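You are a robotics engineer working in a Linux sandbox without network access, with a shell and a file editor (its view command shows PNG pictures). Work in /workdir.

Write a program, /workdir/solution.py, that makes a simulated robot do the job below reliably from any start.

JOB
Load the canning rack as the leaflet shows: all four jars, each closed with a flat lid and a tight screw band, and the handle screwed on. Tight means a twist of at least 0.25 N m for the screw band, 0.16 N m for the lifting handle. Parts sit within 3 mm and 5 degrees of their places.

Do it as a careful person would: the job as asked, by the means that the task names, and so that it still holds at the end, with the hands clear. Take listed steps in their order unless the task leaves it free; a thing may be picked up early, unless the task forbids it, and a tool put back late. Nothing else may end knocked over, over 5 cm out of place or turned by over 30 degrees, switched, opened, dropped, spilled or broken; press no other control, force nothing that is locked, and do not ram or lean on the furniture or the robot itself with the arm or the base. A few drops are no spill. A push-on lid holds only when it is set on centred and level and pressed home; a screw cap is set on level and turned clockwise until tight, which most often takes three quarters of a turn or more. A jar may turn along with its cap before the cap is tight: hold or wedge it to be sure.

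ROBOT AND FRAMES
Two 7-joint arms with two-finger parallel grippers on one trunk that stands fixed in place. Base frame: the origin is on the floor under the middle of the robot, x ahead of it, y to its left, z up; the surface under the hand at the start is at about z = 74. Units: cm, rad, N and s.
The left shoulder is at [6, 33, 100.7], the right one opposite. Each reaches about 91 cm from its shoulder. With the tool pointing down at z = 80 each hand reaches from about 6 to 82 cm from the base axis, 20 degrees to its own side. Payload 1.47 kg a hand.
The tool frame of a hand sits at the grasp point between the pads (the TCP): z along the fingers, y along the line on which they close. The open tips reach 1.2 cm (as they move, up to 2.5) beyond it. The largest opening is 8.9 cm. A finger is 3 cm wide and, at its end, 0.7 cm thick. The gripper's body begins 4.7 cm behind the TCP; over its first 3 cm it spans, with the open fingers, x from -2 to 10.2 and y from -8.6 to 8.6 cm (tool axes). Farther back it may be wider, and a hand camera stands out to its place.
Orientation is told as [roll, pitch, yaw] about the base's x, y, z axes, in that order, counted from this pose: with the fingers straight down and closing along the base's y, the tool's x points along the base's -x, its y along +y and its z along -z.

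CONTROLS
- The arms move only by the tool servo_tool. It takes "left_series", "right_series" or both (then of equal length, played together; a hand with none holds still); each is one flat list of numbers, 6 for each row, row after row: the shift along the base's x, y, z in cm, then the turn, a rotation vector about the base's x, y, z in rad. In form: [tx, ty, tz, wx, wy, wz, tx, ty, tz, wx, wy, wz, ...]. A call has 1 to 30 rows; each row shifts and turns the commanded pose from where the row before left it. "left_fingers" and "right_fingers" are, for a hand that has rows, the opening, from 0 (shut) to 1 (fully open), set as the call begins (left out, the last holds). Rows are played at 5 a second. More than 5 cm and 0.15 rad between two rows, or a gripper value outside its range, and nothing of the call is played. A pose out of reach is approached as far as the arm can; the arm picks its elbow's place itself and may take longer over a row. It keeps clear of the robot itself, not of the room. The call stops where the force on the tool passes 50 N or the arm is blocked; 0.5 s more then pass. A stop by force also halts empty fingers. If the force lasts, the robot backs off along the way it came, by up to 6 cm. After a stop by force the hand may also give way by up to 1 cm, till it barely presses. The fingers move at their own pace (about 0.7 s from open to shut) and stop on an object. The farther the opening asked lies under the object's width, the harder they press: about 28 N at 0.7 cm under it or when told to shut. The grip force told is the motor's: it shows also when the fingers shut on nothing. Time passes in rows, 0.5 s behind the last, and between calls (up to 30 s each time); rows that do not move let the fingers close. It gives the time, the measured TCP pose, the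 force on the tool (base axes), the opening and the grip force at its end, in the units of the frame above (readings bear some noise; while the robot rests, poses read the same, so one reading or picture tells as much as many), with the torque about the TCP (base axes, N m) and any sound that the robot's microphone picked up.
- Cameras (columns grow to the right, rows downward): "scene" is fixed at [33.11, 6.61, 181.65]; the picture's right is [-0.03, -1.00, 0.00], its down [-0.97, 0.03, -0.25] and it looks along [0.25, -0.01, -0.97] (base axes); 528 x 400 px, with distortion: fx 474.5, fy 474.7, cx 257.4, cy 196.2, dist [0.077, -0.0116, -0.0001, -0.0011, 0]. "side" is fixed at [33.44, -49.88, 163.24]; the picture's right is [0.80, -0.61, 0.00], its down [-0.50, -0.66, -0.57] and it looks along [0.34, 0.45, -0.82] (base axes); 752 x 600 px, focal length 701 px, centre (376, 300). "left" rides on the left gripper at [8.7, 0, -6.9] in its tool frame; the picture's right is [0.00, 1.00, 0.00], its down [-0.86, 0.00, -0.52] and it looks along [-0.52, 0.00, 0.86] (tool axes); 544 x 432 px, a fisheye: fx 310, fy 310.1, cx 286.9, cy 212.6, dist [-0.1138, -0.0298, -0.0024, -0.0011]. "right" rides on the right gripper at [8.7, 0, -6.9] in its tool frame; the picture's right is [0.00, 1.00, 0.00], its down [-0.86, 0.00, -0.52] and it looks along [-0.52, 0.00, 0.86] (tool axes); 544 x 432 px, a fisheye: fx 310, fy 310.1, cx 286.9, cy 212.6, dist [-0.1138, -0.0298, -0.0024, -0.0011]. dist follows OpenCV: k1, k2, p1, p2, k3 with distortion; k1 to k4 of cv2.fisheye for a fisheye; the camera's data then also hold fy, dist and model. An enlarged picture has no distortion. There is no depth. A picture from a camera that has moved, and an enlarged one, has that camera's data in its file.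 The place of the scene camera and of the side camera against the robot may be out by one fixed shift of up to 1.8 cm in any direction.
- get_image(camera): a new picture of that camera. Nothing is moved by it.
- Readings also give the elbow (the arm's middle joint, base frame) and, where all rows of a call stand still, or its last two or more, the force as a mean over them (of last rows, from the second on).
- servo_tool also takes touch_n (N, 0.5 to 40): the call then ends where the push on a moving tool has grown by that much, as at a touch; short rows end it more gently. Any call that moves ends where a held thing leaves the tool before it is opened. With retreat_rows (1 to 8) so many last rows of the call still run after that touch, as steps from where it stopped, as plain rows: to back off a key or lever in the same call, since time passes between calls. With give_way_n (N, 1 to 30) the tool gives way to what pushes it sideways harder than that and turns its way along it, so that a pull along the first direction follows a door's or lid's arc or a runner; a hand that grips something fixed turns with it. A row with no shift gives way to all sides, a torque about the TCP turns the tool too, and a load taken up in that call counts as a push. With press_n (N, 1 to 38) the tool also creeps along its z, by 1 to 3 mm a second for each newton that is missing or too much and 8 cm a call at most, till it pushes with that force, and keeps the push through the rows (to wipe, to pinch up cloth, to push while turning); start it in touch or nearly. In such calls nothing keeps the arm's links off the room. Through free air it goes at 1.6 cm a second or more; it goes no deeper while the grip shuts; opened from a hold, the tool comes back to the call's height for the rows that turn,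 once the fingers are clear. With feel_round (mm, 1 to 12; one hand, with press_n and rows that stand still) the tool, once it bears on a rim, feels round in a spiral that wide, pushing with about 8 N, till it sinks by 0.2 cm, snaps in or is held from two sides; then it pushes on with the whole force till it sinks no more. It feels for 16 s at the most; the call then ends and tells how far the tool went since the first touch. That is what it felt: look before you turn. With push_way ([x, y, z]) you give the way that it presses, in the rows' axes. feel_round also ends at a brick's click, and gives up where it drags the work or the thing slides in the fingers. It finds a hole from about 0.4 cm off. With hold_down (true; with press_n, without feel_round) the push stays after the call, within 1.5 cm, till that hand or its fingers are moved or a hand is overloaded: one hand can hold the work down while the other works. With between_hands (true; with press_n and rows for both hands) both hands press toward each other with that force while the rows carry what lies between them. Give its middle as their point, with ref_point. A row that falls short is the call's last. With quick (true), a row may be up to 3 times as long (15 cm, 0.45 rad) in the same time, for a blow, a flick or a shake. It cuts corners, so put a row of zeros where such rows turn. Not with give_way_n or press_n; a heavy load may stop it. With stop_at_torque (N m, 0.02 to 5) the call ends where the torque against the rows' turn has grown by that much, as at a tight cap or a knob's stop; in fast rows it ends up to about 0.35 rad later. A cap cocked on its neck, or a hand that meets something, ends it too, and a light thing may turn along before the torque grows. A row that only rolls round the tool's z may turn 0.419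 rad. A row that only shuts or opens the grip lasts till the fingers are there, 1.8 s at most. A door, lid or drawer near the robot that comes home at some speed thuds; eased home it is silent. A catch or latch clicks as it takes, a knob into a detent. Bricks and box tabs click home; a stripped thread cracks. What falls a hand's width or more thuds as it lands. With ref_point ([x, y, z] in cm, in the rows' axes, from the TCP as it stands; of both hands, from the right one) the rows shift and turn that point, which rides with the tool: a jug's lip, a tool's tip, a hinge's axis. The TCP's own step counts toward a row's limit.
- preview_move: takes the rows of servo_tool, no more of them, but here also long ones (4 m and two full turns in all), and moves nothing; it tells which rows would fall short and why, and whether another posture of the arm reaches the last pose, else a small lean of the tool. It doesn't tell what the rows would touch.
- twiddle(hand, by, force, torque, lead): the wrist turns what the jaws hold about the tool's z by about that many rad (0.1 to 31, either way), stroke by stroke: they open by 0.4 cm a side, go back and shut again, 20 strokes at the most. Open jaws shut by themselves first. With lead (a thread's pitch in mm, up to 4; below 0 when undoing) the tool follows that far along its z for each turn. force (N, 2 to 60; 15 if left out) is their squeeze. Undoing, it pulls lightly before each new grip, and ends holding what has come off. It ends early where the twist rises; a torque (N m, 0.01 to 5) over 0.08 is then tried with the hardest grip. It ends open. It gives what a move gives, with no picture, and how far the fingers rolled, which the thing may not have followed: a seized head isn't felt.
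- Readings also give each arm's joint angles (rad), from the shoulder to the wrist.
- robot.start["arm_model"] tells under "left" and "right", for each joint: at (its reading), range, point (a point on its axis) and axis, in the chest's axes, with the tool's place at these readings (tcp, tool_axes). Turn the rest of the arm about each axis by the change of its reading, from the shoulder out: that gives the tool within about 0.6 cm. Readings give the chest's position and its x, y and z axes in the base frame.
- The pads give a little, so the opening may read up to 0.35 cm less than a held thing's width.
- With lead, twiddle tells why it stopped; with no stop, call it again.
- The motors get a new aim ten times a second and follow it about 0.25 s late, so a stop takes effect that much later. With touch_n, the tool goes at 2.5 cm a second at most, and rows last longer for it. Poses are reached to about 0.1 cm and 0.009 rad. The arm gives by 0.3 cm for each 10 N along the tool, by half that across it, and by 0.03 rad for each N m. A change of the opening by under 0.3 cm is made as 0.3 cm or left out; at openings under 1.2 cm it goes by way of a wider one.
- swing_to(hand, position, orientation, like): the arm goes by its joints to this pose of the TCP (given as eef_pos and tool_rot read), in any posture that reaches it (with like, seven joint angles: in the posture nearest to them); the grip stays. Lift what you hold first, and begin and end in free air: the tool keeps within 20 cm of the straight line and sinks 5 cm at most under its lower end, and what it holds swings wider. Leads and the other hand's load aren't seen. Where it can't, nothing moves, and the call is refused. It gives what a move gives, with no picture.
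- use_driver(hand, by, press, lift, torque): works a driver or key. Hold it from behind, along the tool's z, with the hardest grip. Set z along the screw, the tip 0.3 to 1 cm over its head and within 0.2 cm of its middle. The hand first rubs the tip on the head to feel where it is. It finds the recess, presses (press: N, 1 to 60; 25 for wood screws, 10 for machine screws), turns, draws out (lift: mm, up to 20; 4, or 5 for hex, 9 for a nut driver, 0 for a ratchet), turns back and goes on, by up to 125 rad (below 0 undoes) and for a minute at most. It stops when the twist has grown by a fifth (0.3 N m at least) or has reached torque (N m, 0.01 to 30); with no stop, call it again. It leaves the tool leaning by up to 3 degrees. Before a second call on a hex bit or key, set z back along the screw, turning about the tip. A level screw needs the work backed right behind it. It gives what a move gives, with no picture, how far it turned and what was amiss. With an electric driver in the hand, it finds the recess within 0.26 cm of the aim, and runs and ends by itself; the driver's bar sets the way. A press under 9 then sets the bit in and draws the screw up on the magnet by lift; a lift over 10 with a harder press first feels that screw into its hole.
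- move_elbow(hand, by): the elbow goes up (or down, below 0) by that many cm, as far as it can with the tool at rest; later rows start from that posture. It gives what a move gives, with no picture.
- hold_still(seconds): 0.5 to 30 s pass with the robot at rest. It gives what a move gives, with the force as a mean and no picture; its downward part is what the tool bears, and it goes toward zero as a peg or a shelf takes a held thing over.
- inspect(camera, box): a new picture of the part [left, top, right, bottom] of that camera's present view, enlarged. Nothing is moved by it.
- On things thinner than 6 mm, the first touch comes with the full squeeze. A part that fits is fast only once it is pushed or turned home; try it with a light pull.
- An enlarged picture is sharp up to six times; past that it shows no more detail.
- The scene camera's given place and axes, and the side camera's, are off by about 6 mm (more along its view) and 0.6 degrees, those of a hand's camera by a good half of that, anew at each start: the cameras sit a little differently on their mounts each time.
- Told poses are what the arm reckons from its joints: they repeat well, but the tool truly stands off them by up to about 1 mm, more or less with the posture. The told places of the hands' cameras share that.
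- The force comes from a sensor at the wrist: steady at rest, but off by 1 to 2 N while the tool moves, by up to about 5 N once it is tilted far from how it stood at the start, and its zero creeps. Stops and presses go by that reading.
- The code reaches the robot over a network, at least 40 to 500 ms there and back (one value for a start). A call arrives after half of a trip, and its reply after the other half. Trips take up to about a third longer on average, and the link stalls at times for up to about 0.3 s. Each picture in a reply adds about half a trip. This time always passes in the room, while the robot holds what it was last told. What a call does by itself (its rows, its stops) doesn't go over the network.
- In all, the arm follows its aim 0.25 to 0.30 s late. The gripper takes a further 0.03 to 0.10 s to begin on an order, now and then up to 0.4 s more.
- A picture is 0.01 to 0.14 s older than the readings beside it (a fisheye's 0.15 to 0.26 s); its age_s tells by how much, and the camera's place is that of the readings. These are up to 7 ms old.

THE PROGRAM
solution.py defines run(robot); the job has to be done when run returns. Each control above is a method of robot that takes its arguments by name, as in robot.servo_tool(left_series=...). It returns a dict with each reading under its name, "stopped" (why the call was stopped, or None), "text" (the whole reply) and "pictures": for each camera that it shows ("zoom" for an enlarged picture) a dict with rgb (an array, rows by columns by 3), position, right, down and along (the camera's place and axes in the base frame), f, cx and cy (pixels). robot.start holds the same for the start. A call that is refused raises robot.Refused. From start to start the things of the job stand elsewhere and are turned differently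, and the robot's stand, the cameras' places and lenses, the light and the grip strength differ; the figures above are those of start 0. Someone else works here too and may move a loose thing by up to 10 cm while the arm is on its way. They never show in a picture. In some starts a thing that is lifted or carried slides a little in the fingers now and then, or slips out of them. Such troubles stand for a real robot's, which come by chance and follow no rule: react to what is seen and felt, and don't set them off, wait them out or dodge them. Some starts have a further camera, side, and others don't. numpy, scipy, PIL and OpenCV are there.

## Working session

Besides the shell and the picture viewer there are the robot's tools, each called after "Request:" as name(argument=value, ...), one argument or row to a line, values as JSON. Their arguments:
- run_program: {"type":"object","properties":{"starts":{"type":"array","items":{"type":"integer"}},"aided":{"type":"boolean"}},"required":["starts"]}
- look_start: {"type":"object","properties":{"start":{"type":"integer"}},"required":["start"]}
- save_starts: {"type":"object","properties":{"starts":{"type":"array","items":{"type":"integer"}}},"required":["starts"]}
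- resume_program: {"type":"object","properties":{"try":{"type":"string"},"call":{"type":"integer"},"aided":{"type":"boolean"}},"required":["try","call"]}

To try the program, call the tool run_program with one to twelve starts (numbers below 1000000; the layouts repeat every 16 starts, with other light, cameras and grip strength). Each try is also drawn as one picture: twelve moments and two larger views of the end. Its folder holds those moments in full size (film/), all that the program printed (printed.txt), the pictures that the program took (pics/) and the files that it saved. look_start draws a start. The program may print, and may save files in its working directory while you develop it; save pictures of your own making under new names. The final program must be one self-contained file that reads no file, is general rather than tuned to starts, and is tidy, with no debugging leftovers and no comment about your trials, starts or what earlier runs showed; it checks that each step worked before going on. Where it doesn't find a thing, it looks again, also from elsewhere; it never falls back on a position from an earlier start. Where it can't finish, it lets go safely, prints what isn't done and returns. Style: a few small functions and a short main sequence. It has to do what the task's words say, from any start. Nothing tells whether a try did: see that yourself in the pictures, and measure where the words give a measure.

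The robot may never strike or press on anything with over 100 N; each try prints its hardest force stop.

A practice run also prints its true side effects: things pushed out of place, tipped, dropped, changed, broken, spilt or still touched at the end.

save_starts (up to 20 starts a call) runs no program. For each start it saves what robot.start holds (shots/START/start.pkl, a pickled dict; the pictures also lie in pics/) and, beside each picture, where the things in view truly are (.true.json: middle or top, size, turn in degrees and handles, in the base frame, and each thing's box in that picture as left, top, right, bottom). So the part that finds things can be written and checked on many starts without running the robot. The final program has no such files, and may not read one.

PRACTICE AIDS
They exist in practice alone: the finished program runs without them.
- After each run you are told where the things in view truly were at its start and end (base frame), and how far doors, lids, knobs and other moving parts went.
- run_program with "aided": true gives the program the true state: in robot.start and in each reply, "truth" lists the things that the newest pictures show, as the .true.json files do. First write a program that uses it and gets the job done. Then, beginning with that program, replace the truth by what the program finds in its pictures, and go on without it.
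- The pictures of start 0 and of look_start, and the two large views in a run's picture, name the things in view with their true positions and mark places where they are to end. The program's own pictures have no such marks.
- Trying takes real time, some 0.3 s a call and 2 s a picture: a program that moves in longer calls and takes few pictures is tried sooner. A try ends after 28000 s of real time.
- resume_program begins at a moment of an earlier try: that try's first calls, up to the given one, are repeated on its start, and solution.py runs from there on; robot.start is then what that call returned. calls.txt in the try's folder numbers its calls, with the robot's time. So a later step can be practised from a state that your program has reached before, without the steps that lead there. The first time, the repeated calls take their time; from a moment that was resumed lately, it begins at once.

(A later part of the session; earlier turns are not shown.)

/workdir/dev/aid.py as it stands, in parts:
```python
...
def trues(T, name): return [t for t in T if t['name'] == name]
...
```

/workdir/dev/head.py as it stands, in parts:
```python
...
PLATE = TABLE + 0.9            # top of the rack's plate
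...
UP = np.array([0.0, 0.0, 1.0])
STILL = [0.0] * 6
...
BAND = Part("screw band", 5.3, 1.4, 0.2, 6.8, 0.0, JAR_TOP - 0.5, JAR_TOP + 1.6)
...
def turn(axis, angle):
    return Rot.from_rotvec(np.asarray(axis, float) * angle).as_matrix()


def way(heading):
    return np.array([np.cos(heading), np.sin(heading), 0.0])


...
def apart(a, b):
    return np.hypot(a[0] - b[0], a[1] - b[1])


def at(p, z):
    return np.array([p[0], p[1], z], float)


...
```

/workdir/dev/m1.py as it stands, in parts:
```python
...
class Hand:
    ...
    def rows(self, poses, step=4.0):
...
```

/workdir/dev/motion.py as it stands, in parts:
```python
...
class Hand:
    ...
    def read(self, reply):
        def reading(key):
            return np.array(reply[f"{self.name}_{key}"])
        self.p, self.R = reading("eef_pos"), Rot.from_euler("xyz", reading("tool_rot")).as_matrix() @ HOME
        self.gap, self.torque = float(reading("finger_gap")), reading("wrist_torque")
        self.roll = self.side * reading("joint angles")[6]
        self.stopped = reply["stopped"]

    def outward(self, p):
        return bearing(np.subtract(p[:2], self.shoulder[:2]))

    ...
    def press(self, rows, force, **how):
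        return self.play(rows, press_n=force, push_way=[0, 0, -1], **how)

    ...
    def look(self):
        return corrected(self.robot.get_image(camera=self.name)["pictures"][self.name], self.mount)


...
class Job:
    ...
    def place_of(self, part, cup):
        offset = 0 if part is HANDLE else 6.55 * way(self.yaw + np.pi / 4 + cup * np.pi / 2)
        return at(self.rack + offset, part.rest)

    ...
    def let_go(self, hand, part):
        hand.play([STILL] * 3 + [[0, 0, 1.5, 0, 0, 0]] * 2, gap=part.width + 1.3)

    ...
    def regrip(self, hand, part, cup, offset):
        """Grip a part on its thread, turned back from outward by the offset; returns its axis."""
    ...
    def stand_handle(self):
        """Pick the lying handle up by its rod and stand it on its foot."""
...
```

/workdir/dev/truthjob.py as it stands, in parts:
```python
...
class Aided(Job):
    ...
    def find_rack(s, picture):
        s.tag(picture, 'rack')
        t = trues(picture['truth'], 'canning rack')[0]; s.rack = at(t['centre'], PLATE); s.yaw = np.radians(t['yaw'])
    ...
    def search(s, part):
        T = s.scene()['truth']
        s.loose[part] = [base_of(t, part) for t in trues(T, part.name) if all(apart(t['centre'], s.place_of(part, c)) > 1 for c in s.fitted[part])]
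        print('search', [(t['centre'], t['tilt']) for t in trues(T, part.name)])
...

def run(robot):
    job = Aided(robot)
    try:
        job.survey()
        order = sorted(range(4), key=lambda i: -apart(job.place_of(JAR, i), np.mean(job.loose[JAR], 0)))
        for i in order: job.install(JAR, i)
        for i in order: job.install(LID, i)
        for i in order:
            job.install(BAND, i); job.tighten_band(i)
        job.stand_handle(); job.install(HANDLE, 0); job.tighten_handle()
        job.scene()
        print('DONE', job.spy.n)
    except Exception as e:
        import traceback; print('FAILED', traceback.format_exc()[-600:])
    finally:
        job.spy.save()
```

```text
399 stroke 1.4 2.7895986184719987 [0.16 0.26 0.04] False
406 stroke 1.4 2.793863452368856 [0.18 0.14 0.  ] False
413 stroke 1.4 2.7986011584111243 [0.17 0.08 0.01] False
420 stroke 1.4 2.7996196758111793 [0.17 0.13 0.  ] False
427 stroke 1.4 2.8010184887304024 [0.17 0.1  0.  ] False
434 stroke 1.4 2.6592505720783275 [ 0.23  0.26 -0.22] True
435 twist 0.24000000000000002
436 twist 0.24000000000000002
437 twist 0.25
438 twist 0.37
DONE 442

start 28: the program ran to its end; ended at 1021 s after 497 calls; force stops 0; side effects: none; picture: runs/023_start28/film.png
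truly, at the start (base frame, cm): canning rack middle [70.5, -3.9, 75.4], turned -66.0 degrees; canning jar middle [46.6, 21.2, 77.3], turned 105.0 degrees; flat lid middle [52.0, 12.0, 76.2], turned -90.0 degrees; canning jar middle [61.0, 38.2, 77.3], turned -53.0 degrees; flat lid middle [52.0, 4.0, 76.2], turned -90.0 degrees; canning jar middle [74.1, 41.6, 77.3], turned 11.0 degrees; flat lid middle [52.0, -4.0, 76.2], turned -90.0 degrees; canning jar middle [59.6, 17.4, 77.3], turned -103.0 degrees; flat lid middle [52.0, -12.0, 76.2], turned -90.0 degrees; screw band middle [43.8, -1.4, 74.7], turned -79.0 degrees; screw band middle [81.5, -28.9, 74.7], turned -8.0 degrees; screw band middle [81.3, -38.7, 74.7], turned 54.0 degrees; screw band middle [56.4, -44.3, 74.7], turned 167.0 degrees; lifting handle middle [63.4, -30.3, 75.7], turned -116.0 degrees; lid stand middle [52.0, 0.0, 75.0], turned -90.0 degrees
truly, at the end (base frame, cm): canning rack middle [72.3, -3.6, 75.4], turned -88.0 degrees; canning jar middle [77.2, -8.0, 78.2], turned -97.0 degrees; flat lid middle [76.9, 1.3, 81.5], turned 151.0 degrees; canning jar middle [67.4, 0.9, 78.2], turned 62.0 degrees; flat lid middle [67.4, 0.8, 81.5], turned 54.0 degrees; canning jar middle [76.9, 1.4, 78.2], turned -140.0 degrees; flat lid middle [77.1, -8.0, 81.5], turned 85.0 degrees; canning jar middle [67.9, -8.5, 78.2], turned -31.0 degrees; flat lid middle [67.8, -8.5, 81.5], turned -12.0 degrees; screw band middle [67.4, 0.9, 81.2], turned -23.0 degrees; screw band middle [67.9, -8.5, 81.2], turned 4.0 degrees; screw band middle [77.2, -8.0, 81.2], turned 171.0 degrees; screw band middle [76.9, 1.4, 81.2], turned 7.0 degrees; lifting handle middle [64.8, -27.4, 75.6], turned 43.0 degrees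; lid stand middle [52.0, 0.0, 75.0], turned -90.0 degrees; leaflet middle [97.5, -6.6, 87.3], turned -89.0 degrees
[ 0.  -0.1  0. ]
233 stroke 1.0 1.9984427949631671 [0.09 0.14 0.1 ] False
240 stroke 1.0 1.9984291798768181 [0.15 0.16 0.1 ] False
247 stroke 1.0 2.000283694891139 [0.09 0.2  0.07] False
254 stroke 1.0 2.000000864298857 [-0.02  0.27  0.07] False
261 stroke 1.0 1.9931878948389334 [0.04 0.22 0.11] False
276 wedge [0.13 0.17 0.24 0.32 0.31 0.29 0.25 0.23] [ 0.97 -2.18  2.94]
291 wedge [ 0.15  0.2   0.05 -0.02  0.06  0.36  0.39] [ 1.16 -2.38  3.  ]
293 screw band [43.8 -1.4 74. ] [66.09 -0.63 81.  ] ['left', 'right']
302 high 0.020068500170708603
305 result [0. 0. 0.]
313 stroke 1.4 2.789878209987286 [0.01 0.07 0.07] False
320 stroke 1.4 2.7933116987086617 [0.12 0.14 0.05] False
327 stroke 1.4 2.795049447941294 [0.07 0.19 0.11] False
334 stroke 1.4 2.8018387158026283 [-0.05  0.07  0.04] False
349 wedge [0.07 0.21 0.33 0.33 0.37 0.35 0.33 0.27] [1.22 1.86 2.85]
351 screw band [ 56.4 -44.3  74. ] [76.53  1.26 81.  ] ['right']
362 high 0.0598471248601129
365 result [0.1 0.1 0. ]
373 stroke 0.8 1.5931037545440077 [ 0.05 -0.05  0.03] False
380 stroke 0.8 1.5901666115155073 [ 0.01 -0.01  0.04] False
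387 stroke 0.8 1.5998896874781696 [ 0.07 -0.04  0.04] False
394 stroke 0.8 1.5982700696778798 [0.08 0.03 0.04] False
401 stroke 0.8 1.5992008592039664 [-0.02  0.02  0.05] False
408 stroke 0.8 1.5951100169955654 [0.01 0.09 0.06] False
423 wedge [0.12 0.11 0.27 0.31 0.37 0.28 0.16 0.21] [1.1  1.88 2.75]
428 handle (array([ 61.14, -34.93,  75.7 ]), array([ 66.32, -24.32,  75.7 ])) 0 right
   !! 436 servo_tool heard: thud
   !! 436 servo_tool stopped in row 15 (right hand): the held thing left the tool; the commanded pose is now the measured one
440 handle (array([ 62.04, -32.03,  75.6 ]), array([ 67.22, -21.42,  75.6 ])) 0 right
450 handle (array([ 62.04, -32.03,  75.6 ]), array([ 67.22, -21.42,  75.6 ])) 0 right
460 handle (array([ 62.14, -32.03,  75.6 ]), array([ 67.32, -21.42,  75.6 ])) 0 right
470 handle (array([ 62.14, -31.93,  75.6 ]), array([ 67.32, -21.32,  75.6 ])) 0 right
480 handle (array([ 62.34, -32.03,  75.6 ]), array([ 67.52, -21.42,  75.6 ])) 0 right
490 handle (array([ 62.34, -32.03,  75.6 ]), array([ 67.52, -21.42,  75.6 ])) 0 right
FAILED Traceback (most recent call last):
  File "solution.py", line 564, in run
    job.stand_handle(); job.install(HANDLE, 0); job.tighten_handle()
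    ~~~~~~~~~~~~~~~~^^
  File "solution.py", line 476, in stand_handle
    raise Trouble("the handle could not be stood up")
<run_path>.Trouble: the handle could not be stood up

start 29: the program ran to its end; ended at 903 s after 475 calls; force stops 0; side effects: none; picture: runs/023_start29/film.png
truly, at the start (base frame, cm): canning rack middle [74.3, -11.8, 75.4], turned 72.0 degrees; canning jar middle [59.9, 27.7, 77.3], turned -69.0 degrees; flat lid middle [57.2, 2.3, 76.2], turned -90.0 degrees; canning jar middle [70.7, 19.5, 77.3], turned 40.0 degrees; flat lid middle [57.3, -5.7, 76.2], turned -90.0 degrees; canning jar middle [80.3, 13.0, 77.3], turned -13.0 degrees; flat lid middle [57.3, -13.7, 76.2], turned -90.0 degrees; canning jar middle [44.9, 8.5, 77.3], turned 59.0 degrees; flat lid middle [57.3, -21.7, 76.2], turned -90.0 degrees; screw band middle [50.0, -16.0, 74.7], turned 95.0 degrees; screw band middle [75.9, -36.3, 74.7], turned 23.0 degrees; screw band middle [61.9, -50.0, 74.7], turned -151.0 degrees; screw band middle [87.7, -36.0, 74.7], turned 77.0 degrees; lifting handle middle [54.1, -36.7, 75.7], turned -76.0 degrees; lid stand middle [57.3, -9.7, 75.0], turned -90.0 degrees
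truly, at the end (base frame, cm): canning rack middle [74.7, -11.3, 75.4], turned 67.0 degrees; canning jar middle [72.2, -5.2, 78.2], turned 60.0 degrees; flat lid middle [72.2, -5.3, 81.5], turned 53.0 degrees; canning jar middle [80.7, -8.9, 78.2], turned -96.0 degrees; flat lid middle [80.8, -8.8, 81.5], turned 131.0 degrees; canning jar middle [77.1, -17.5, 78.2], turned -141.0 degrees; flat lid middle [77.1, -17.5, 81.5], turned 139.0 degrees; canning jar middle [68.5, -13.8, 78.2], turned -166.0 degrees; flat lid middle [68.5, -13.9, 81.5], turned 82.0 degrees; screw band middle [68.5, -13.8, 81.2], turned 161.0 degrees; screw band middle [77.1, -17.5, 81.2], turned -168.0 degrees; screw band middle [72.2, -5.2, 81.2], turned -54.0 degrees; screw band middle [80.7, -8.9, 81.2], turned -115.0 degrees; lifting handle middle [74.7, -11.3, 81.6], turned -172.0 degrees
1 [-0.02  0.   -0.02] False
216 stroke 1.4 2.795318612723877 [-0.07 -0.02 -0.05] False
226 wedge [0.13 0.24 0.4 ] [ 0.73 -1.84  3.04]
228 screw band [ 87.7 -36.   74. ] [80.39 -9.03 81.  ] ['right']
237 high 0.028519890136493586
240 result [0. 0. 0.]
246 stroke 0.8 1.6005550590069 [-0.2   0.01 -0.02] False
253 stroke 0.8 1.5897752687973292 [-0.32  0.11 -0.03] False
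260 stroke 0.8 1.5999938598792438 [-0.25  0.13  0.  ] False
267 stroke 0.8 1.5934382051003473 [-0.01  0.03 -0.01] False
274 stroke 0.8 1.598654840721488 [-0.11  0.11 -0.04] False
281 stroke 0.8 1.5951376129622459 [-0.05  0.07  0.01] False
296 wedge [0.19 0.26 0.24 0.08 0.16 0.29 0.32 0.09] [-0.47  1.92  2.95]
309 wedge [0.04 0.22 0.06 0.15 0.41] [-0.34  2.11  3.05]
311 screw band [ 61.9 -50.   74. ] [71.63 -5.91 81.  ] ['right']
320 high 0.030193566682598316
323 result [0. 0. 0.]
329 stroke 1.4 2.800059158981649 [-0.16  0.02 -0.06] False
336 stroke 1.4 2.793381287571693 [-0.08  0.03 -0.03] False
343 stroke 1.4 2.7942719782892045 [-0.1   0.04 -0.03] False
350 stroke 1.4 2.7942860310998516 [-0.16 -0.07  0.03] False
365 wedge [0.16 0.22 0.26 0.27 0.23 0.05 0.01 0.04] [-0.67  2.16  2.93]
376 wedge [0.17 0.14 0.39] [-0.51  2.02  2.99]
381 handle (array([ 55.35, -41.7 ,  75.7 ]), array([ 52.49, -30.25,  75.7 ])) 0 right
394 stood [ 58.1  -42.    74.05] [ 58. -42.  74.]
394 lifting handle [ 58.1  -42.    74.05] [ 74.1  -11.6   75.35] ['right']
403 high 0.03990495292761409
406 result [ 0.  0. -0.]
412 stroke 1.4 2.797414960363455 [ 0.09  0.07 -0.02] False
419 stroke 1.4 2.7993060114385333 [-0.04  0.19  0.03] False
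426 stroke 1.4 2.7884440184349835 [-0.28  0.12 -0.01] False
433 stroke 1.4 2.793311918192215 [-0.25  0.06  0.02] False
440 stroke 1.4 2.7941874567100595 [-0.17  0.08 -0.02] False
447 stroke 1.4 2.7867064672661512 [-0.21 -0.08 -0.03] False
454 stroke 1.4 2.7923192987331 [-0.04  0.15 -0.03] False
461 stroke 1.4 2.7921854836826134 [-0.13  0.2   0.01] False
468 stroke 1.4 2.7803049743839705 [-0.12 -0.06 -0.35] True
469 twist 0.2
470 twist 0.19
   !! 471 servo_tool right hand out of reach, approached as far as the arm can: row 1 (row 1: the arm is stretched; short by 0.0 cm and 0.017 rad)
471 twist 0.3
   !! 472 servo_tool right hand out of reach, approached as far as the arm can: row 4 (row 4: the arm is stretched; short by 0.8 cm and 0.017 rad)
   !! 473 servo_tool right hand out of reach, approached as far as the arm can: row 1 (row 1: the arm is stretched; short by 1.3 cm and 0.0 rad)
DONE 475

start 30: the program ran to its end; ended at 1251 s after 645 calls; force stops 0; side effects: none; picture: runs/023_start30/film.png
truly, at the start (base frame, cm): canning rack middle [67.3, 3.4, 75.4], turned -88.0 degrees; canning jar middle [80.1, 25.0, 77.3], turned -8.0 degrees; flat lid middle [43.9, 20.4, 76.2], turned -73.0 degrees; canning jar middle [61.6, 20.5, 77.3], turned -173.0 degrees; flat lid middle [46.2, 12.8, 76.2], turned -73.0 degrees; canning jar middle [71.4, 23.5, 77.3], turned 103.0 degrees; flat lid middle [48.5, 5.1, 76.2], turned -73.0 degrees; canning jar middle [68.8, 36.1, 77.3], turned 70.0 degrees; flat lid middle [50.8, -2.6, 76.2], turned -73.0 degrees; screw band middle [49.3, -29.1, 74.7], turned 52.0 degrees; screw band middle [77.6, -12.3, 74.7], turned 68.0 degrees; screw band middle [84.2, -23.2, 74.7], turned 118.0 degrees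; screw band middle [61.7, -27.6, 74.7], turned 160.0 degrees; lifting handle middle [64.8, -17.8, 75.7], turned -170.0 degrees; lid stand middle [47.4, 8.9, 75.0], turned -73.0 degrees
truly, at the end (base frame, cm): canning rack middle [66.9, 5.1, 75.4], turned -136.0 degrees; canning jar middle [67.0, 11.7, 78.2], turned -7.0 degrees; flat lid middle [73.5, 5.0, 81.5], turned 87.0 degrees; canning jar middle [60.3, 5.2, 78.2], turned -98.0 degrees; flat lid middle [67.1, 11.6, 81.5], turned -55.0 degrees; canning jar middle [66.8, -1.6, 78.2], turned -144.0 degrees; flat lid middle [66.8, -1.6, 81.5], turned 30.0 degrees; canning jar middle [73.5, 5.0, 78.2], turned -149.0 degrees; flat lid middle [60.3, 5.1, 81.5], turned 28.0 degrees; screw band middle [73.5, 5.0, 81.2], turned -162.0 degrees; screw band middle [60.3, 5.2, 81.2], turned 109.0 degrees; screw band middle [66.8, -1.6, 81.2], turned 169.0 degrees; screw band middle [67.0, 11.7, 81.2], turned 121.0 degrees; lifting handle middle [66.9, 5.1, 81.6], turned -156.0 degrees
.24 0.09 0.13 0.32 0.31 0.29] [ 1.29 -2.06  2.94]
301 wedge [ 0.04 -0.    0.09 -0.03 -0.02  0.18  0.37  0.32] [ 1.26 -2.3   2.93]
303 screw band [ 61.7 -27.6  74. ] [65.34  8.27 81.  ] ['left', 'right']
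312 high 0.059760587655958375
315 result [0.1 0.1 0. ]
323 stroke 1.4 2.7944295921747284 [ 0.02 -0.06  0.  ] False
330 stroke 1.4 2.790455073917938 [ 0.02  0.08 -0.03] False
337 stroke 1.4 2.7983203370804954 [-0.08  0.03  0.  ] False
344 stroke 1.4 2.791303875223573 [-0.01 -0.07  0.01] False
359 wedge [ 0.09  0.17  0.23  0.16  0.27  0.05 -0.06 -0.03] [0.97 2.19 3.03]
375 wedge [ 0.05 -0.04  0.18  0.26  0.21  0.28  0.23  0.09] [0.87 2.24 2.85]
391 wedge [ 0.14  0.07 -0.02 -0.02  0.15  0.27  0.23  0.24] [0.89 2.25 2.94]
407 wedge [ 0.23  0.19  0.19  0.16 -0.04 -0.05  0.07  0.2 ] [0.93 2.3  2.96]
423 wedge [-0.03  0.19  0.16  0.27  0.25  0.23 -0.   -0.06] [0.96 2.37 2.85]
439 wedge [-0.   -0.05  0.19  0.28  0.28  0.3   0.27  0.18] [0.86 2.15 2.75]
453 wedge [ 0.19  0.13 -0.03 -0.03  0.2   0.4 ] [0.91 2.27 2.91]
455 screw band [ 49.3 -29.1  74. ] [73.75  4.81 81.  ] ['left', 'right']
464 high 0.03013554279986863
467 result [0. 0. 0.]
473 stroke 1.2 2.400553394552262 [-0.01  0.04 -0.02] False
480 stroke 1.2 2.403201655620436 [ 0.01  0.1  -0.02] False
487 stroke 1.2 2.390310689871256 [-0.09  0.12 -0.02] False
494 stroke 1.2 2.4030573242461295 [-0.05  0.03  0.03] False
509 wedge [0.12 0.31 0.18 0.13 0.   0.03 0.24 0.2 ] [0.86 1.73 2.86]
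525 wedge [-0.02 -0.06 -0.    0.03  0.11  0.09  0.16  0.  ] [1.   2.07 3.03]
541 wedge [-0.    0.03  0.19  0.15  0.17  0.34  0.35  0.22] [0.86 1.94 2.94]
546 handle (array([ 59.73, -18.69,  75.7 ]), array([ 71.35, -16.65,  75.7 ])) 0 right
560 stood [ 58.   -18.    74.05] [ 58. -18.  74.]
560 lifting handle [ 58.   -18.    74.05] [67.    5.1  75.35] ['left', 'right']
569 high -0.019802905025329665
572 result [-0.1  0.  -0. ]
580 stroke 1.4 2.798762966660678 [ 0.04 -0.02 -0.03] False
587 stroke 1.4 2.7916814492114455 [ 0.01 -0.22  0.  ] False
594 stroke 1.4 2.796766801325676 [ 0.03 -0.03  0.  ] False
601 stroke 1.4 2.801070326037169 [-0.02  0.06 -0.03] False
608 stroke 1.4 2.7969137184521906 [ 0.16 -0.03  0.  ] False
615 stroke 1.4 2.797328868417828 [ 0.03 -0.15 -0.03] False
622 stroke 1.4 2.7981877473465655 [ 0.17 -0.04  0.  ] False
629 stroke 1.4 2.7947733173809963 [-0.08 -0.04 -0.01] False
636 stroke 1.4 2.6950362042203637 [-0.1  -0.06 -0.28] True
637 twist 0.17
638 twist 0.22
639 twist 0.23
640 twist 0.25
641 twist 0.4
DONE 645

start 31: the program ran to its end; ended at 946 s after 478 calls; force stops 0; side effects: none; picture: runs/023_start31/film.png
truly, at the start (base frame, cm): canning rack middle [72.9, 7.9, 75.4], turned 98.0 degrees; canning jar middle [76.9, 36.7, 77.3], turned 71.0 degrees; flat lid middle [53.8, 27.5, 76.2], turned -84.0 degrees; canning jar middle [64.7, 25.3, 77.3], turned -90.0 degrees; flat lid middle [54.6, 19.5, 76.2], turned -84.0 degrees; canning jar middle [60.1, 40.0, 77.3], turned 85.0 degrees; flat lid middle [55.3, 11.6, 76.2], turned -84.0 degrees; canning jar middle [43.0, 22.9, 77.3], turned 108.0 degrees; flat lid middle [56.1, 3.6, 76.2], turned -84.0 degrees; screw band middle [40.6, 9.6, 74.7], turned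 61.0 degrees; screw band middle [69.8, -33.0, 74.7], turned -35.0 degrees; screw band middle [60.5, -9.0, 74.7], turned -180.0 degrees; screw band middle [85.9, -21.3, 74.7], turned -18.0 degrees; lifting handle middle [46.3, -8.4, 75.7], turned -25.0 degrees; lid stand middle [55.0, 15.5, 75.0], turned -84.0 degrees
truly, at the end (base frame, cm): canning rack middle [73.6, 7.5, 75.4], turned 90.0 degrees; canning jar middle [78.3, 12.1, 78.2], turned -56.0 degrees; flat lid middle [68.8, 12.2, 81.5], turned 38.0 degrees; canning jar middle [78.2, 2.7, 78.2], turned 152.0 degrees; flat lid middle [78.3, 12.1, 81.5], turned 179.0 degrees; canning jar middle [68.8, 12.2, 78.2], turned -163.0 degrees; flat lid middle [68.8, 2.8, 81.5], turned 94.0 degrees; canning jar middle [68.9, 2.8, 78.2], turned -96.0 degrees; flat lid middle [78.1, 2.7, 81.5], turned 176.0 degrees; screw band middle [78.3, 12.1, 81.2], turned -123.0 degrees; screw band middle [68.8, 12.2, 81.2], turned 43.0 degrees; screw band middle [78.2, 2.7, 81.2], turned -8.0 degrees; screw band middle [68.9, 2.8, 81.2], turned 69.0 degrees; lifting handle middle [73.6, 7.5, 81.6], turned -127.0 degrees
48086029349542 [-0.1   0.29 -0.05] False
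167 stroke 0.8 1.5948695386237204 [-0.24  0.19 -0.04] False
174 stroke 0.8 1.5938708519268687 [-0.16  0.28  0.  ] False
186 wedge [0.15 0.27 0.36 0.34 0.38] [-0.62 -2.34  3.08]
188 screw band [ 85.9 -21.3  74. ] [69.06  2.57 81.  ] ['right']
199 high -0.0399948487211077
202 result [-0.1  0.   0. ]
210 stroke 1.4 2.7949156313714085 [-0.31  0.2   0.08] False
217 stroke 1.4 2.792624296364808 [-0.24  0.28  0.06] False
224 stroke 1.4 2.7968314751894945 [-0.21  0.34  0.08] False
231 stroke 1.4 2.796249329172822 [-0.28  0.11  0.09] False
242 wedge [0.07 0.15 0.24 0.42] [-0.65 -2.01  2.99]
244 screw band [40.6  9.6 74. ] [77.51 12.72 81.  ] ['left', 'right']
253 high 0.6005450063316999
254 felt -0.009571582992677463
257 result [0.2 0.  0. ]
263 stroke 1.2 2.39732914231278 [-0.15  0.34  0.01] False
270 stroke 1.2 2.394469001611276 [-0.23  0.32  0.05] False
277 stroke 1.2 2.3957605915144744 [-0.14  0.32  0.01] False
284 stroke 1.2 2.3951870597008837 [-0.18  0.17  0.07] False
296 wedge [0.04 0.1  0.25 0.3  0.39] [0.76 2.06 3.  ]
298 screw band [ 69.8 -33.   74. ] [68.36 12.   81.  ] ['right']
309 high 0.01994920460147398
312 result [-0.1  0.   0. ]
320 stroke 1.4 2.7966424760952937 [-0.25  0.17  0.04] False
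327 stroke 1.4 2.7930429542735933 [-0.15  0.23  0.03] False
334 stroke 1.4 2.794908578819332 [-0.15  0.32  0.03] False
341 stroke 1.4 2.7952786026200793 [-0.12  0.28  0.02] False
356 wedge [0.09 0.15 0.28 0.25 0.22 0.1  0.09 0.23] [0.77 2.03 2.87]
372 wedge [ 0.05  0.12  0.2   0.02 -0.05  0.04  0.24  0.37] [0.82 2.13 2.79]
377 handle (array([ 50.97, -10.58,  75.7 ]), array([40.27, -5.59, 75.7 ])) 0 right
390 stood [ 54.   -12.    74.05] [ 54. -12.  74.]
390 lifting handle [ 54.   -12.    74.05] [73.1   7.7  75.35] ['left', 'right']
   slid [ 0.06 -0.18 -0.3 ] 1
401 high 0.03982562897569153
404 result [-0.1  0.  -0. ]
410 stroke 1.4 2.7968109692522947 [-0.14  0.2   0.01] False
417 stroke 1.4 2.795475088592197 [-0.08  0.3   0.  ] False
424 stroke 1.4 2.796377551938758 [-0.1   0.06  0.04] False
431 stroke 1.4 2.792910625476124 [-0.14  0.22  0.01] False
438 stroke 1.4 2.7971868725149265 [-0.14  0.26  0.02] False
445 stroke 1.2 2.3889196442793743 [-0.03  0.13  0.02] False
452 stroke 1.2 2.391046607601163 [-0.06  0.37 -0.01] False
459 stroke 1.2 2.388051738057613 [-0.12  0.18 -0.01] False
466 stroke 1.2 2.3960697914189977 [-0.12  0.35  0.02] False
473 stroke 1.2 1.7303698056957564 [-0.33  0.31 -0.23] True
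474 twist 0.38
DONE 478
```

```bash
cd /workdir; cat > /tmp/w.py <<'E'
import pickle, numpy as np, sys, re
for run in sys.argv[1:]:
    L=pickle.load(open(f'runs/{run}/log.pkl','rb'))
    P=[l for l in open(f'runs/{run}/printed.txt') if ' wedge ' in l]
    print(run)
    for l in P:
        n=int(l.split()[0]); tw=np.array(re.search(r'\[(.*?)\]',l).group(1).split(),float)
        a=[p for p in L if p['n']<n and p['cam']!='scene'][-1]; b=[p for p in L if p['n']>n and any(t['name']=='canning rack' for t in p['truth'])]
        if not b: continue
        b=b[0]
        c=[u for u in a['use'] if u[0]=='find'][0][2]
        def st(p):
            T=p['truth']; g=lambda nm: min([t for t in T if t['name']==nm],key=lambda t:np.hypot(*(np.array(t['centre'][:2])-c[:2])))
            r=g('canning rack'); return np.array([g('screw band')['yaw']-g('canning jar')['yaw'],g('canning jar')['yaw']-r['yaw'],r['yaw'],*r['centre'][:2],g('screw band')['centre'][2]])
        try: d=st(b)-st(a)
        except Exception as e: print('?'); continue
        d[:3]=(d[:3]+180)%360-180
        print(f' {n} cup {c[:2].round(0)} max {tw.max():.2f} n{len(tw)} band-jar {d[0]:.0f} jar-rack {d[1]:.0f} rack {d[2]:.0f} {d[3]:.1f} {d[4]:.1f}')
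E
python /tmp/w.py 023_start23 023_start30 023_start27
```

```text
023_start23
 181 cup [75. -0.] max 0.39 n5 band-jar -5 jar-rack -2 rack -5 0.7 -0.1
 237 cup [66.  0.] max 0.40 n6 band-jar -4 jar-rack -15 rack -1 0.0 0.0
 300 cup [77.  8.] max 0.34 n8 band-jar -6 jar-rack -14 rack -1 0.0 0.3
 360 cup [68. 10.] max 0.25 n8 band-jar -5 jar-rack -9 rack -3 -0.3 0.1
 376 cup [68. 10.] max 0.24 n8 band-jar -1 jar-rack -12 rack -6 -0.7 0.3
 392 cup [68. 11.] max 0.32 n8 band-jar -1 jar-rack -21 rack -3 -0.3 0.1
 408 cup [68. 11.] max 0.29 n8 band-jar -1 jar-rack -16 rack -3 -0.3 0.2
 424 cup [68. 11.] max 0.20 n8 band-jar 0 jar-rack -19 rack -5 -0.5 0.4
 440 cup [68. 12.] max 0.32 n8 band-jar 0 jar-rack -16 rack -6 -0.7 0.4
 456 cup [68. 13.] max 0.29 n8 band-jar 0 jar-rack -9 rack -5 -0.5 0.5
023_start30
 181 cup [63. -1.] max 0.38 n3 band-jar -4 jar-rack -3 rack 0 0.1 -0.1
 237 cup [72. -1.] max 0.27 n8 band-jar -6 jar-rack -11 rack -2 0.3 0.0
 253 cup [72. -1.] max 0.28 n8 band-jar -1 jar-rack -17 rack -4 0.6 -0.1
 269 cup [73. -2.] max 0.31 n8 band-jar 0 jar-rack -19 rack -4 0.5 -0.2
 285 cup [73. -2.] max 0.32 n8 band-jar -1 jar-rack -18 rack -2 0.3 -0.1
 301 cup [73. -2.] max 0.37 n8 band-jar 0 jar-rack -16 rack -6 0.8 -0.2
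 359 cup [67.  8.] max 0.27 n8 band-jar -5 jar-rack -16 rack -5 -0.5 0.3
 375 cup [67.  9.] max 0.28 n8 band-jar -1 jar-rack -5 rack -5 -0.5 0.3
 391 cup [67.  9.] max 0.27 n8 band-jar 0 jar-rack -26 rack -4 -0.4 0.2
 407 cup [67. 10.] max 0.23 n8 band-jar -1 jar-rack -19 rack -5 -0.5 0.4
 423 cup [67. 10.] max 0.27 n8 band-jar 0 jar-rack -15 rack -6 -0.5 0.5
 439 cup [67. 11.] max 0.30 n8 band-jar -1 jar-rack -7 rack -3 -0.3 0.3
 453 cup [67. 11.] max 0.40 n6 band-jar 0 jar-rack -22 rack -3 -0.3 0.3
 509 cup [73.  5.] max 0.31 n8 band-jar -7 jar-rack -9 rack 1 0.1 0.1
 525 cup [74.  5.] max 0.16 n8 band-jar 0 jar-rack -23 rack 0 0.0 0.0
 541 cup [74.  5.] max 0.35 n8 band-jar -1 jar-rack -20 rack 0 0.0 0.0
023_start27
 178 cup [ 79. -11.] max 0.39 n6 band-jar -7 jar-rack -7 rack -5 0.4 0.3
 233 cup [ 71. -16.] max 0.39 n7 band-jar -6 jar-rack -18 rack 0 0.0 -0.1
 291 cup [75. -3.] max 0.49 n3 band-jar -6 jar-rack -1 rack 0 0.0 0.0
 342 cup [67. -8.] max 0.38 n3 band-jar -3 jar-rack -5 rack 0 0.0 0.0
```

```bash
cd /workdir; head -c 1500 dev/r5.py | tail -c 1200; echo ....; for f in dev/e*.py dev/r*.py; do echo "$f: $(wc -l < $f)"; done; for r in 007 008 009 010 011 012 013 014 016 017; do echo "== $r"; tail -n 6 runs/${r}_start0/printed.txt | cut -c1-170; done
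```

```text
d(robot); left, hand = job.hands; hand.parked = False; left.parked = True
    hand.read(job.spy.hold_still(seconds=.5))
    for i in range(9):
        base = at(tell(job, hand, 'stroke')['centre'], 75.0)
        p, R = grasp_pose(KNOB, base, hand.outward(base) + .98, LEAN); print(hand.slack(p, R))
        hand.move((p, R), gap=4.3); e = hand.p - p
        hand.play([STILL], gap=0); t0 = hand.torque[2]
        kw = dict(press_n=8., push_way=[0, 0, -1])
        if True: kw['give_way_n'] = 2.
        try:
            hand.play([STILL] * 2 + [[0, 0, 0, 0, 0, -.14]] * 14, stop_at_torque=.12, **kw)
        except robot.Refused as x:
            print('refused', x); kw.pop('give_way_n'); hand.play([STILL] * 2 + [[0, 0, 0, 0, 0, -.14]] * 14, stop_at_torque=.12, **kw)
        print('   err', e, 'dp', hand.p - p, hand.force, hand.torque[2] - t0, Rot.from_matrix(hand.R @ R.T).as_rotvec(), hand.gap, (hand.stopped or '')[:60])
        done = False
        if hand.stopped:
            for k in range(6):
                hand.play([[0, 0, 0, 0, 0, -.03]] * 2 + [STILL] * 2, **kw); print('      ', hand.torque[2] - t0, hand.force, Rot.from_matrix(hand.R @ R.T).as_rotvec())
                if hand.tor....
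dev/e1.py: 19
dev/e10.py: 32
dev/e11.py: 23
dev/e2.py: 26
dev/e3.py: 21
dev/e4.py: 26
dev/e5.py: 15
dev/e6.py: 26
dev/e7.py: 8
dev/e8.py: 15
dev/e9.py: 17
dev/r1.py: 20
dev/r2.py: 31
dev/r3.py: 30
dev/r4.py: 36
dev/r5.py: 28
== 007
    flat lid [52.1, -6.6, 76.2] -99.0 1 [76.0, 76.4]
    flat lid [52.1, -6.6, 82.1] -98.0 1 [81.9, 82.4]
    flat lid [52.1, -6.5, 76.7] -99.0 1 [76.5, 77.0]
set t 117.0 left [52.02, -6.83, 78.33] [0.002, 0.4, 2.78] F [-0.2, 0.0, 0.2] T [-0.03, -0.04, -0.02] gap 4.45 27.4 stop stopped in row 8 (left hand): the force on the too
    flat lid [52.1, -6.6, 76.2] -99.0 1 [76.0, 76.4]
    flat lid [52.1, -6.6, 76.2] -99.0 0 [76.0, 76.4]
== 008
turn10 t 74.5 left [63.74, 11.11, 83.31] [0.003, 0.0, 0.843] F [-1.2, 1.4, 7.7] T [0.14, 0.14, 0.03] gap 5.28 27.3 stop 
    screw band [63.8, 11.3, 81.5] -7.0 0 [80.8, 82.2]
      jar [63.8, 11.3, 78.2] -176.0 rack 105.0
turn11 t 76.1 left [63.73, 11.15, 83.29] [0.004, -0.004, 0.543] F [-3.3, 1.8, 8.3] T [0.16, 0.15, 0.03] gap 5.28 27.9 stop 
    screw band [63.8, 11.3, 81.5] -24.0 0 [80.8, 82.2]
      jar [63.8, 11.3, 78.2] -177.0 rack 105.0
== 009
right_grip_force: 0.1
right_joint angles: [1.054, -0.403, -0.38, 2.07, -0.147, 1.449, -2.423]
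right_elbow: [4.19, -40.09, 129.59]
left joints allow a turn about the tool's z of: [0.0, -6.109]
chest position: [0.01, 0.0, 100.69]
chest axes: [[1.0, 0.0, 0.0], [0.0, 1.0, 0.0], [0.0, 0.0, 1.0]]
== 010
right_grip_force: 0.1
right_joint angles: [1.054, -0.403, -0.38, 2.07, -0.147, 1.449, -2.423]
right_elbow: [4.19, -40.09, 129.59]
left joints allow a turn about the tool's z of: [2.793, -4.189]
chest position: [-0.11, 0.01, 100.71]
chest axes: [[1.0, 0.0001, 0.0011], [-0.0001, 1.0, 0.0], [-0.0011, 0.0, 1.0]]
== 011
top F38 turn0 tcp [64.16, 10.96, 84.37] F [-13.2, 5.6, 39.8] T [0.27, 0.6, 0.14] | band [64.0, 11.3, 81.2] -153.0 jar [64.0, 11.3] -22.0 0 rel 229.0 rack 105.0 
top F38 turn1 tcp [64.24, 10.81, 84.16] F [-8.2, 2.9, 33.7] T [0.21, 0.29, 0.08] | band [64.1, 11.3, 81.2] -164.0 jar [64.1, 11.3] -33.0 0 rel 229.0 rack 105.0 
top F38 turn2 tcp [64.44, 10.82, 82.6] F [-0.4, -0.1, 19.8] T [-0.15, -0.28, 0.0] | band [64.0, 11.3, 81.2] -174.0 jar [64.0, 11.3] -43.0 0 rel 229.0 rack 104.0 
top F38 turn3 tcp [64.42, 11.01, 80.76] F [-0.8, 0.5, 6.7] T [-0.02, 0.02, 0.01] | band [64.0, 11.3, 81.2] -176.0 jar [64.0, 11.3] -45.0 0 rel 229.0 rack 104.0 
top F38 turn4 tcp [64.63, 10.89, 79.6] F [-5.9, 2.4, 21.9] T [-0.02, 0.03, 0.12] | band [64.1, 11.3, 81.2] 176.0 jar [64.1, 11.3] -53.0 0 rel 229.0 rack 104.0 
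top F38 turn5 tcp [65.07, 10.63, 79.4] F [-6.1, 2.4, 35.2] T [-0.01, 0.15, 0.18] | band [64.1, 11.4, 81.2] 173.0 jar [64.1, 11.4] -56.0 0 rel 229.0 rack 104.0 
== 012
    [-2.4, -3.7, 10.5] [0.03, -0.01, 0.08] 5.33 
    [-2.3, -3.9, 11.7] [-0.02, 0.05, 0.07] 5.33 
    [-3.1, -4.2, 12.1] [0.02, 0.0, 0.04] 5.33 
    [-3.2, -3.2, 12.5] [0.1, 0.0, 0.05] 5.33 
turned tcp [66.0, 17.71, 81.96] [0.007, 0.011, 2.812] | band [66.2, 17.8, 81.2] 139.0 jar [66.2, 17.7, 78.2] -92.0 0 rel 231.0 rack [70.3, 12.4] 83.0 
 tcp [65.98, 17.75, 81.96] [0.005, 0.01, 2.81] | band [66.2, 17.7, 81.2] 139.0 jar [66.2, 17.7, 78.2] -92.0 0 rel 231.0 rack [70.3, 12.4] 83.0 
== 013
table
    [45.07, 31.99, 76.45] [-7.3, -4.6, 19.7] [-0.28, 0.2, 0.06] 3.48 
    [45.11, 32.04, 76.43] [-7.2, -9.1, 19.6] [-0.43, 0.21, 0.05] 3.55 
    [45.16, 32.3, 76.43] [-5.3, -9.1, 18.5] [-0.52, 0.28, 0.03] 3.55 
    [45.19, 32.64, 76.5] [-1.5, -0.5, 3.0] [0.06, 0.02, 0.04] 3.75 stopped in row 3 (left hand): the force on the tool passed its limit at 50 N (the readings are from aft
    [45.28, 33.02, 76.44] [-6.9, 0.2, 17.3] [-0.04, 0.09, -0.03] 3.45 
== 014
    [0.2, 0.8, 8.4] [-0.04, -0.15, 0.02] -0.05980096936317272 5.28 
    [0.3, 1.6, 8.9] [-0.07, -0.1, 0.15] -0.17179609393716996 5.28 
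    [-0.5, 1.5, 9.3] [-0.04, -0.19, 0.26] -0.30180725922510654 5.28 
    [1.1, 0.8, 8.3] [-0.03, -0.11, 0.26] -0.28006342410566176 5.28 
turned tcp [64.17, 9.23, 83.24] [-0.23, -0.138, 2.573] | band [64.1, 9.9, 81.6] -43.0 jar [64.1, 10.5, 78.7] 90.0 13 rel 227.0 rack [69.5, 7.2, 75.4] 100.0 0 
 tcp [64.17, 9.24, 83.24] [-0.229, -0.136, 2.569] | band [64.1, 9.9, 81.6] -43.0 jar [64.1, 10.6, 78.7] 90.0 12 rel 227.0 rack [69.5, 7.2, 75.4] 100.0 0 
== 016
twist [0.02 0.05 0.04 0.08 0.05 0.08 0.16 0.04 0.02 0.05 0.17 0.23] [-2.1  0.6 11.8] -0.10277961862172982 [-0.54 -1.5  -0.32]
 band [66.5, 1.4, 81.6] 13 jar [66.7, 2.1, 78.7] 74.0 13 rel 311.0 rack [70.2, 8.3, 75.4] 104.0 0 call 84
back [-0.08 -0.08 -0.76] [-4.7  1.4 11.7] [ 0.04  0.04 -0.02]
open [-0.07 -0.08 -0.76] [ 0.2  0.  -0.2]
up [-0.12 -0.13  1.38] [ 0.4  0.1 -0.2]
 band [66.9, 2.6, 81.2] 0 jar [66.9, 2.6, 78.2] 74.0 0 rel 312.0 rack [70.2, 8.3, 75.4] 104.0 0 call 88
== 017
    back [-0.08  0.07 -0.02] [-0.3  0.7  2.7]
== 0.28 90 3.0 0.005 band [66.2, 3.1, 81.2] jar 26.0 0 rel 306.0 rack [70.5, 8.1, 75.4] 93.0 0
twist [ 0.09  0.33  0.14  0.11 -0.01  0.    0.05] Fv -3.1 M 0.18 dp [1.09 2.12 0.35] None
    band [66.9, 4.7, 81.7] jar -1.0 20 rel 310.0 rack [70.5, 8.1, 75.4] 93.0 0
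    back [0.13 0.02 0.  ] [-1.3 -1.   3.4]
end band [66.2, 3.3, 81.2] jar 2.0 0 rel 307.0 rack [70.5, 8.1, 75.4] 93.0 0
```

```bash
cd /workdir; grep -E '^==|twist|  band' runs/017_start0/printed.txt | cut -c1-150 | head -60; grep -n -E '^ *(34[4-9]|35[0-9]|360) ' runs/023_start23/calls.txt | cut -c1-120 | head -8
```

```text
== 0.28 90 6.0 0.005 band [66.8, 2.5, 81.2] jar 124.0 0 rel 315.0 rack [70.1, 8.4, 75.4] 104.0 0
twist [0.2  0.16 0.19 0.34 0.38 0.39 0.35] Fv -3.6 M 0.01 dp [1.2  1.94 0.2 ] None
    band [67.3, 4.3, 81.7] jar 118.0 19 rel 307.0 rack [70.2, 8.4, 75.4] 103.0 0
== 0.28 -90 6.0 0.005 band [66.6, 2.8, 81.2] jar 115.0 0 rel 309.0 rack [70.2, 8.4, 75.4] 103.0 0
twist [ 0.23  0.18 -0.02  0.02  0.16  0.27  0.24] Fv -1.0 M -0.19 dp [-1.02 -2.19  0.24] None
    band [66.0, 1.1, 81.7] jar 92.0 19 rel 307.0 rack [70.3, 8.2, 75.4] 101.0 0
== 0.28 0 6.0 0.005 band [66.6, 2.7, 81.2] jar 92.0 0 rel 308.0 rack [70.3, 8.2, 75.4] 101.0 0
twist [ 0.29  0.25  0.11 -0.01  0.02  0.31  0.24] Fv -3.3 M 0.13 dp [ 2.3  -1.12  0.16] None
    band [68.1, 2.1, 81.7] jar 72.0 17 rel 309.0 rack [70.6, 8.1, 75.4] 100.0 0
== 0.28 180 6.0 0.005 band [66.6, 2.7, 81.2] jar 71.0 0 rel 308.0 rack [70.6, 8.1, 75.4] 100.0 0
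twist [ 0.21  0.21  0.08 -0.01 -0.01  0.07  0.27] Fv -2.5 M 0.18 dp [-2.2   1.03  0.26] None
    band [65.1, 3.4, 81.6] jar 47.0 15 rel 308.0 rack [70.4, 8.1, 75.4] 98.0 0
== 0.28 90 9.0 0.005 band [66.4, 2.9, 81.2] jar 48.0 0 rel 308.0 rack [70.4, 8.1, 75.4] 98.0 0
twist [0.4  0.44 0.4  0.37 0.18 0.22 0.3 ] Fv -6.1 M -0.08 dp [1.21 1.76 0.03] None
    band [66.9, 4.6, 81.7] jar 42.0 16 rel 308.0 rack [70.5, 8.4, 75.4] 96.0 0
== 0.28 -90 9.0 0.005 band [66.2, 3.4, 81.2] jar 44.0 0 rel 308.0 rack [70.5, 8.4, 75.4] 96.0 0
twist [0.1  0.24 0.4  0.31 0.34 0.28 0.3 ] Fv -4.7 M -0.15 dp [-0.83 -1.84 -0.22] None
    band [65.8, 1.9, 81.6] jar 38.0 15 rel 308.0 rack [70.5, 8.2, 75.4] 94.0 0
== 0.28 -90 3.0 0.005 band [66.2, 3.2, 81.2] jar 40.0 0 rel 307.0 rack [70.5, 8.2, 75.4] 94.0 0
twist [ 0.24  0.13  0.19  0.24 -0.   -0.01  0.07] Fv -2.8 M 0.17 dp [-1.03 -2.06  0.21] None
    band [65.8, 1.5, 81.6] jar 23.0 19 rel 309.0 rack [70.5, 8.1, 75.4] 93.0 0
== 0.28 90 3.0 0.005 band [66.2, 3.1, 81.2] jar 26.0 0 rel 306.0 rack [70.5, 8.1, 75.4] 93.0 0
twist [ 0.09  0.33  0.14  0.11 -0.01  0.    0.05] Fv -3.1 M 0.18 dp [1.09 2.12 0.35] None
    band [66.9, 4.7, 81.7] jar -1.0 20 rel 310.0 rack [70.5, 8.1, 75.4] 93.0 0
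344:344 696.3 s servo_tool
345:345 701.6 s servo_tool
346:346 704.0 s servo_tool
347:347 708.3 s servo_tool
348:348 708.5 s get_image
349:349 710.0 s servo_tool
350:350 712.1 s servo_tool
351:351 714.0 s servo_tool
```

```bash
cd /workdir; python - <<'E'
s=open('dev/truthjob.py').read()
open('dev/truthvis.py','w').write(s[:s.index('def run(robot)')])
E
cat > dev/x1.py <<'E'
def state(job, c):
    T = job.spy.get_image(camera='left')['truth']
    g = lambda nm: min(trues(T, nm), key=lambda t: apart(t['centre'], c))
    r = g('canning rack'); return np.array([g('screw band')['yaw'] - g('canning jar')['yaw'], g('canning jar')['yaw'] - r['yaw'], r['yaw'], *r['centre'][:2], g('canning jar')['tilt'], r['tilt']])
def wedge(self, hand, cup, tilt, force, sign):
        base = self.regrip(hand, BAND, cup, 0.25)
        s0 = state(self, base); zero = hand.torque
        across = way(hand.outward(base) + np.pi / 2)
        toward = sign * (across if across @ (base - self.rack) > 0 else -across)
        hinge, pivot = np.cross(UP, toward), at(base, PLATE + 1.0) + 2.65 * toward
        hand.press([STILL] * 3 + [np.r_[0, 0, 0, hinge * tilt / 7]] * 7, force, ref_point=(pivot - hand.p).tolist())
        twists = []; M = []
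        while len(twists) < 7 and max(twists, default=0) < 0.5 and not hand.stopped:
            more = 0.005 * hinge * (tilt < 0.33)
            tilt += 2 * np.linalg.norm(more)
            axis = turn(hinge, tilt) @ UP
            hand.press([np.r_[np.cross(more, hand.p - pivot), more - 0.035 * axis]] * 2 + [STILL] * 2, force)
            twists.append((hand.torque - zero) @ axis); M.append((hand.torque - zero) @ hinge)
        s1 = state(self, base); d = s1 - s0; d[:3] = (d[:3] + 180) % 360 - 180
        print(force, sign, np.array(twists), 'M %.2f' % np.mean(M), 'z %.1f' % (hand.p - base)[2], ' '.join('%g' % round(v, 1) for v in d))
        hand.press([np.r_[0, 0, 0, -hinge * tilt / 6]] * 6 + [STILL] * 2, 5, ref_point=(pivot - hand.p).tolist())
        self.let_go(hand, BAND)
def run(robot):
    job = Aided(robot); hand, other = job.hands; other.parked = True
    job.find_rack(hand.look()); cup = min(range(4), key=lambda c: apart(job.place_of(BAND, c), [68, 10]))
    for force, tilt, sign in ((14, .28, 1), (14, .28, -1), (18, .28, 1), (18, .28, -1), (14, .22, 1), (14, .22, -1), (18, .22, 1), (18, .22, -1), (9, .28, -1), (9, .22, -1)):
        wedge(job, hand, cup, tilt, force, sign)
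E
cat dev/head.py dev/motion.py dev/aid.py dev/truthvis.py dev/x1.py > solution.py
```

```text
(no output)
```

Request:
resume_program(
  try="023_start23",
  call=346,
  aided=true,
)

```text
start 23: the program ran to its end; ended at 971 s after 171 calls; force stops 0; side effects: none; picture: runs/024_start23/film.png
truly, at the start (base frame, cm): canning rack middle [70.9, 4.4, 75.4], turned 176.0 degrees; canning jar middle [42.0, 18.9, 77.3], turned -108.0 degrees; flat lid middle [55.0, 8.4, 76.2], turned -95.0 degrees; canning jar middle [78.0, 31.0, 77.3], turned -52.0 degrees; flat lid middle [54.3, 0.4, 76.2], turned -95.0 degrees; canning jar middle [54.8, 20.8, 77.3], turned -174.0 degrees; flat lid middle [53.6, -7.6, 76.2], turned -95.0 degrees; canning jar middle [65.8, 26.7, 77.3], turned 51.0 degrees; flat lid middle [52.8, -15.5, 76.2], turned -95.0 degrees; screw band middle [70.8, -27.8, 74.7], turned -154.0 degrees; screw band middle [55.5, -26.4, 74.7], turned 24.0 degrees; screw band middle [74.9, -16.3, 74.7], turned -102.0 degrees; screw band middle [91.2, -36.8, 74.7], turned 163.0 degrees; lifting handle middle [53.2, -39.1, 75.7], turned 40.0 degrees; lid stand middle [53.9, -3.6, 75.0], turned -95.0 degrees
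truly, at the end (base frame, cm): canning rack middle [70.9, 4.9, 75.4], turned 159.0 degrees; canning jar middle [68.3, 10.9, 78.2], turned -123.0 degrees; flat lid middle [64.8, 2.1, 81.5], turned 41.0 degrees; canning jar middle [76.9, 7.6, 78.2], turned 138.0 degrees; flat lid middle [73.6, -1.1, 81.5], turned 131.0 degrees; canning jar middle [64.9, 2.1, 78.2], turned -49.0 degrees; flat lid middle [76.8, 7.6, 81.5], turned 135.0 degrees; canning jar middle [73.7, -1.2, 78.2], turned -97.0 degrees; flat lid middle [68.4, 11.0, 81.5], turned -88.0 degrees; screw band middle [64.9, 2.1, 81.2], turned -84.0 degrees; screw band middle [76.9, 7.6, 81.2], turned 172.0 degrees; screw band middle [73.7, -1.2, 81.2], turned 42.0 degrees; screw band middle [68.3, 10.9, 81.2], turned 91.0 degrees; lifting handle middle [53.2, -39.1, 75.7], turned 40.0 degrees; lid stand middle [53.9, -3.6, 75.0], turned -95.0 degrees; leaflet middle [95.5, 8.8, 87.3], turned -97.0 degrees
14 1 [0.05 0.17 0.21 0.22 0.11 0.09 0.21] M 0.15 z 2.5 -3 -8 -2 -0.2 0.1 17 0
14 -1 [0.15 0.32 0.32 0.43 0.38 0.4  0.31] M -0.00 z 2.4 -1 -4 0 0 0 17 0
18 1 [0.13 0.16 0.27 0.3  0.35 0.27 0.25] M -0.33 z 2.3 1 -10 -7 -0.5 0.1 16 0
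18 -1 [0.25 0.23 0.09 0.14 0.45 0.46 0.21] M 0.26 z 2.2 -1 -18 0 0 0 22 0
14 1 [0.03 0.01 0.05 0.11 0.13 0.16 0.05] M -0.03 z 2.9 -1 -24 0 0 0 13 0
14 -1 [0.05 0.05 0.1  0.29 0.28 0.38 0.31] M 0.09 z 2.6 -1 -14 0 0 0 16 0
18 1 [0.08 0.05 0.03 0.04 0.11 0.3  0.17] M -0.14 z 1.8 -1 -26 -1 0 0.3 14 0
18 -1 [0.14 0.12 0.07 0.11 0.23 0.32 0.44] M 0.08 z 2.3 -1 -12 0 0 -0.1 17 0
9 -1 [ 0.42  0.37  0.29 -0.03  0.03  0.12  0.42] M 0.06 z 3.1 1 -21 0 0 0 19 0
9 -1 [0.16 0.05 0.08 0.11 0.23 0.4  0.45] M 0.10 z 3.1 1 -22 -1 -0.1 -0.1 15 0
```

```bash
cd /workdir; sed -n 456,472p runs/023_start19/calls.txt | tr '\n' ';'; cat > dev/x2.py <<'E'
def run(robot):
    job = Aided(robot); job.hands[0].parked = True; job.stand = np.array([48.3, 16.]), np.array([48.3, -16.])
    T = job.spy.get_image(camera='scene')['truth']; job.rack = at(trues(T, 'canning rack')[0]['centre'], PLATE); job.hdir = way(np.radians(trues(T, 'lifting handle')[0]['yaw']))
    real = Hand.play
    def play(self, rows, gap=None, **how):
        if len(rows) > 12 and abs(self.gap - 1) < .4:
            for i in range(0, len(rows), 2):
                ok = real(self, rows[i:i + 2], gap, **how); r = job.spy.get_image(camera='side'); job.spy.get_image(camera='right')
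                t = trues(r['truth'], 'lifting handle')
                print(i, self.p, self.gap, job.spy.state['right_ft_force'], t and (self.R.T @ (t[0]['centre'] - self.p), t[0]['centre'], t[0]['tilt']))
                if not ok: raise SystemExit
            raise SystemExit
        return real(self, rows, gap, **how)
    Hand.play = play
    try: job.stand_handle()
    except SystemExit: pass
E
cat dev/head.py dev/motion.py dev/aid.py dev/truthvis.py dev/x2.py > solution.py
```

```text
456 821.5 s servo_tool;457 823.8 s servo_tool;458 825.5 s servo_tool;459 828.2 s swing_to;460 828.3 s get_image;461 829.4 s servo_tool;462 831.8 s swing_to;463 833.1 s servo_tool;464 833.1 s get_image;465 834.4 s servo_tool;466 837.0 s servo_tool;467 838.1 s servo_tool;468 840.2 s servo_tool;469 842.1 s servo_tool;470 843.7 s servo_tool;471 845.8 s swing_to;472 845.9 s get_image;
```

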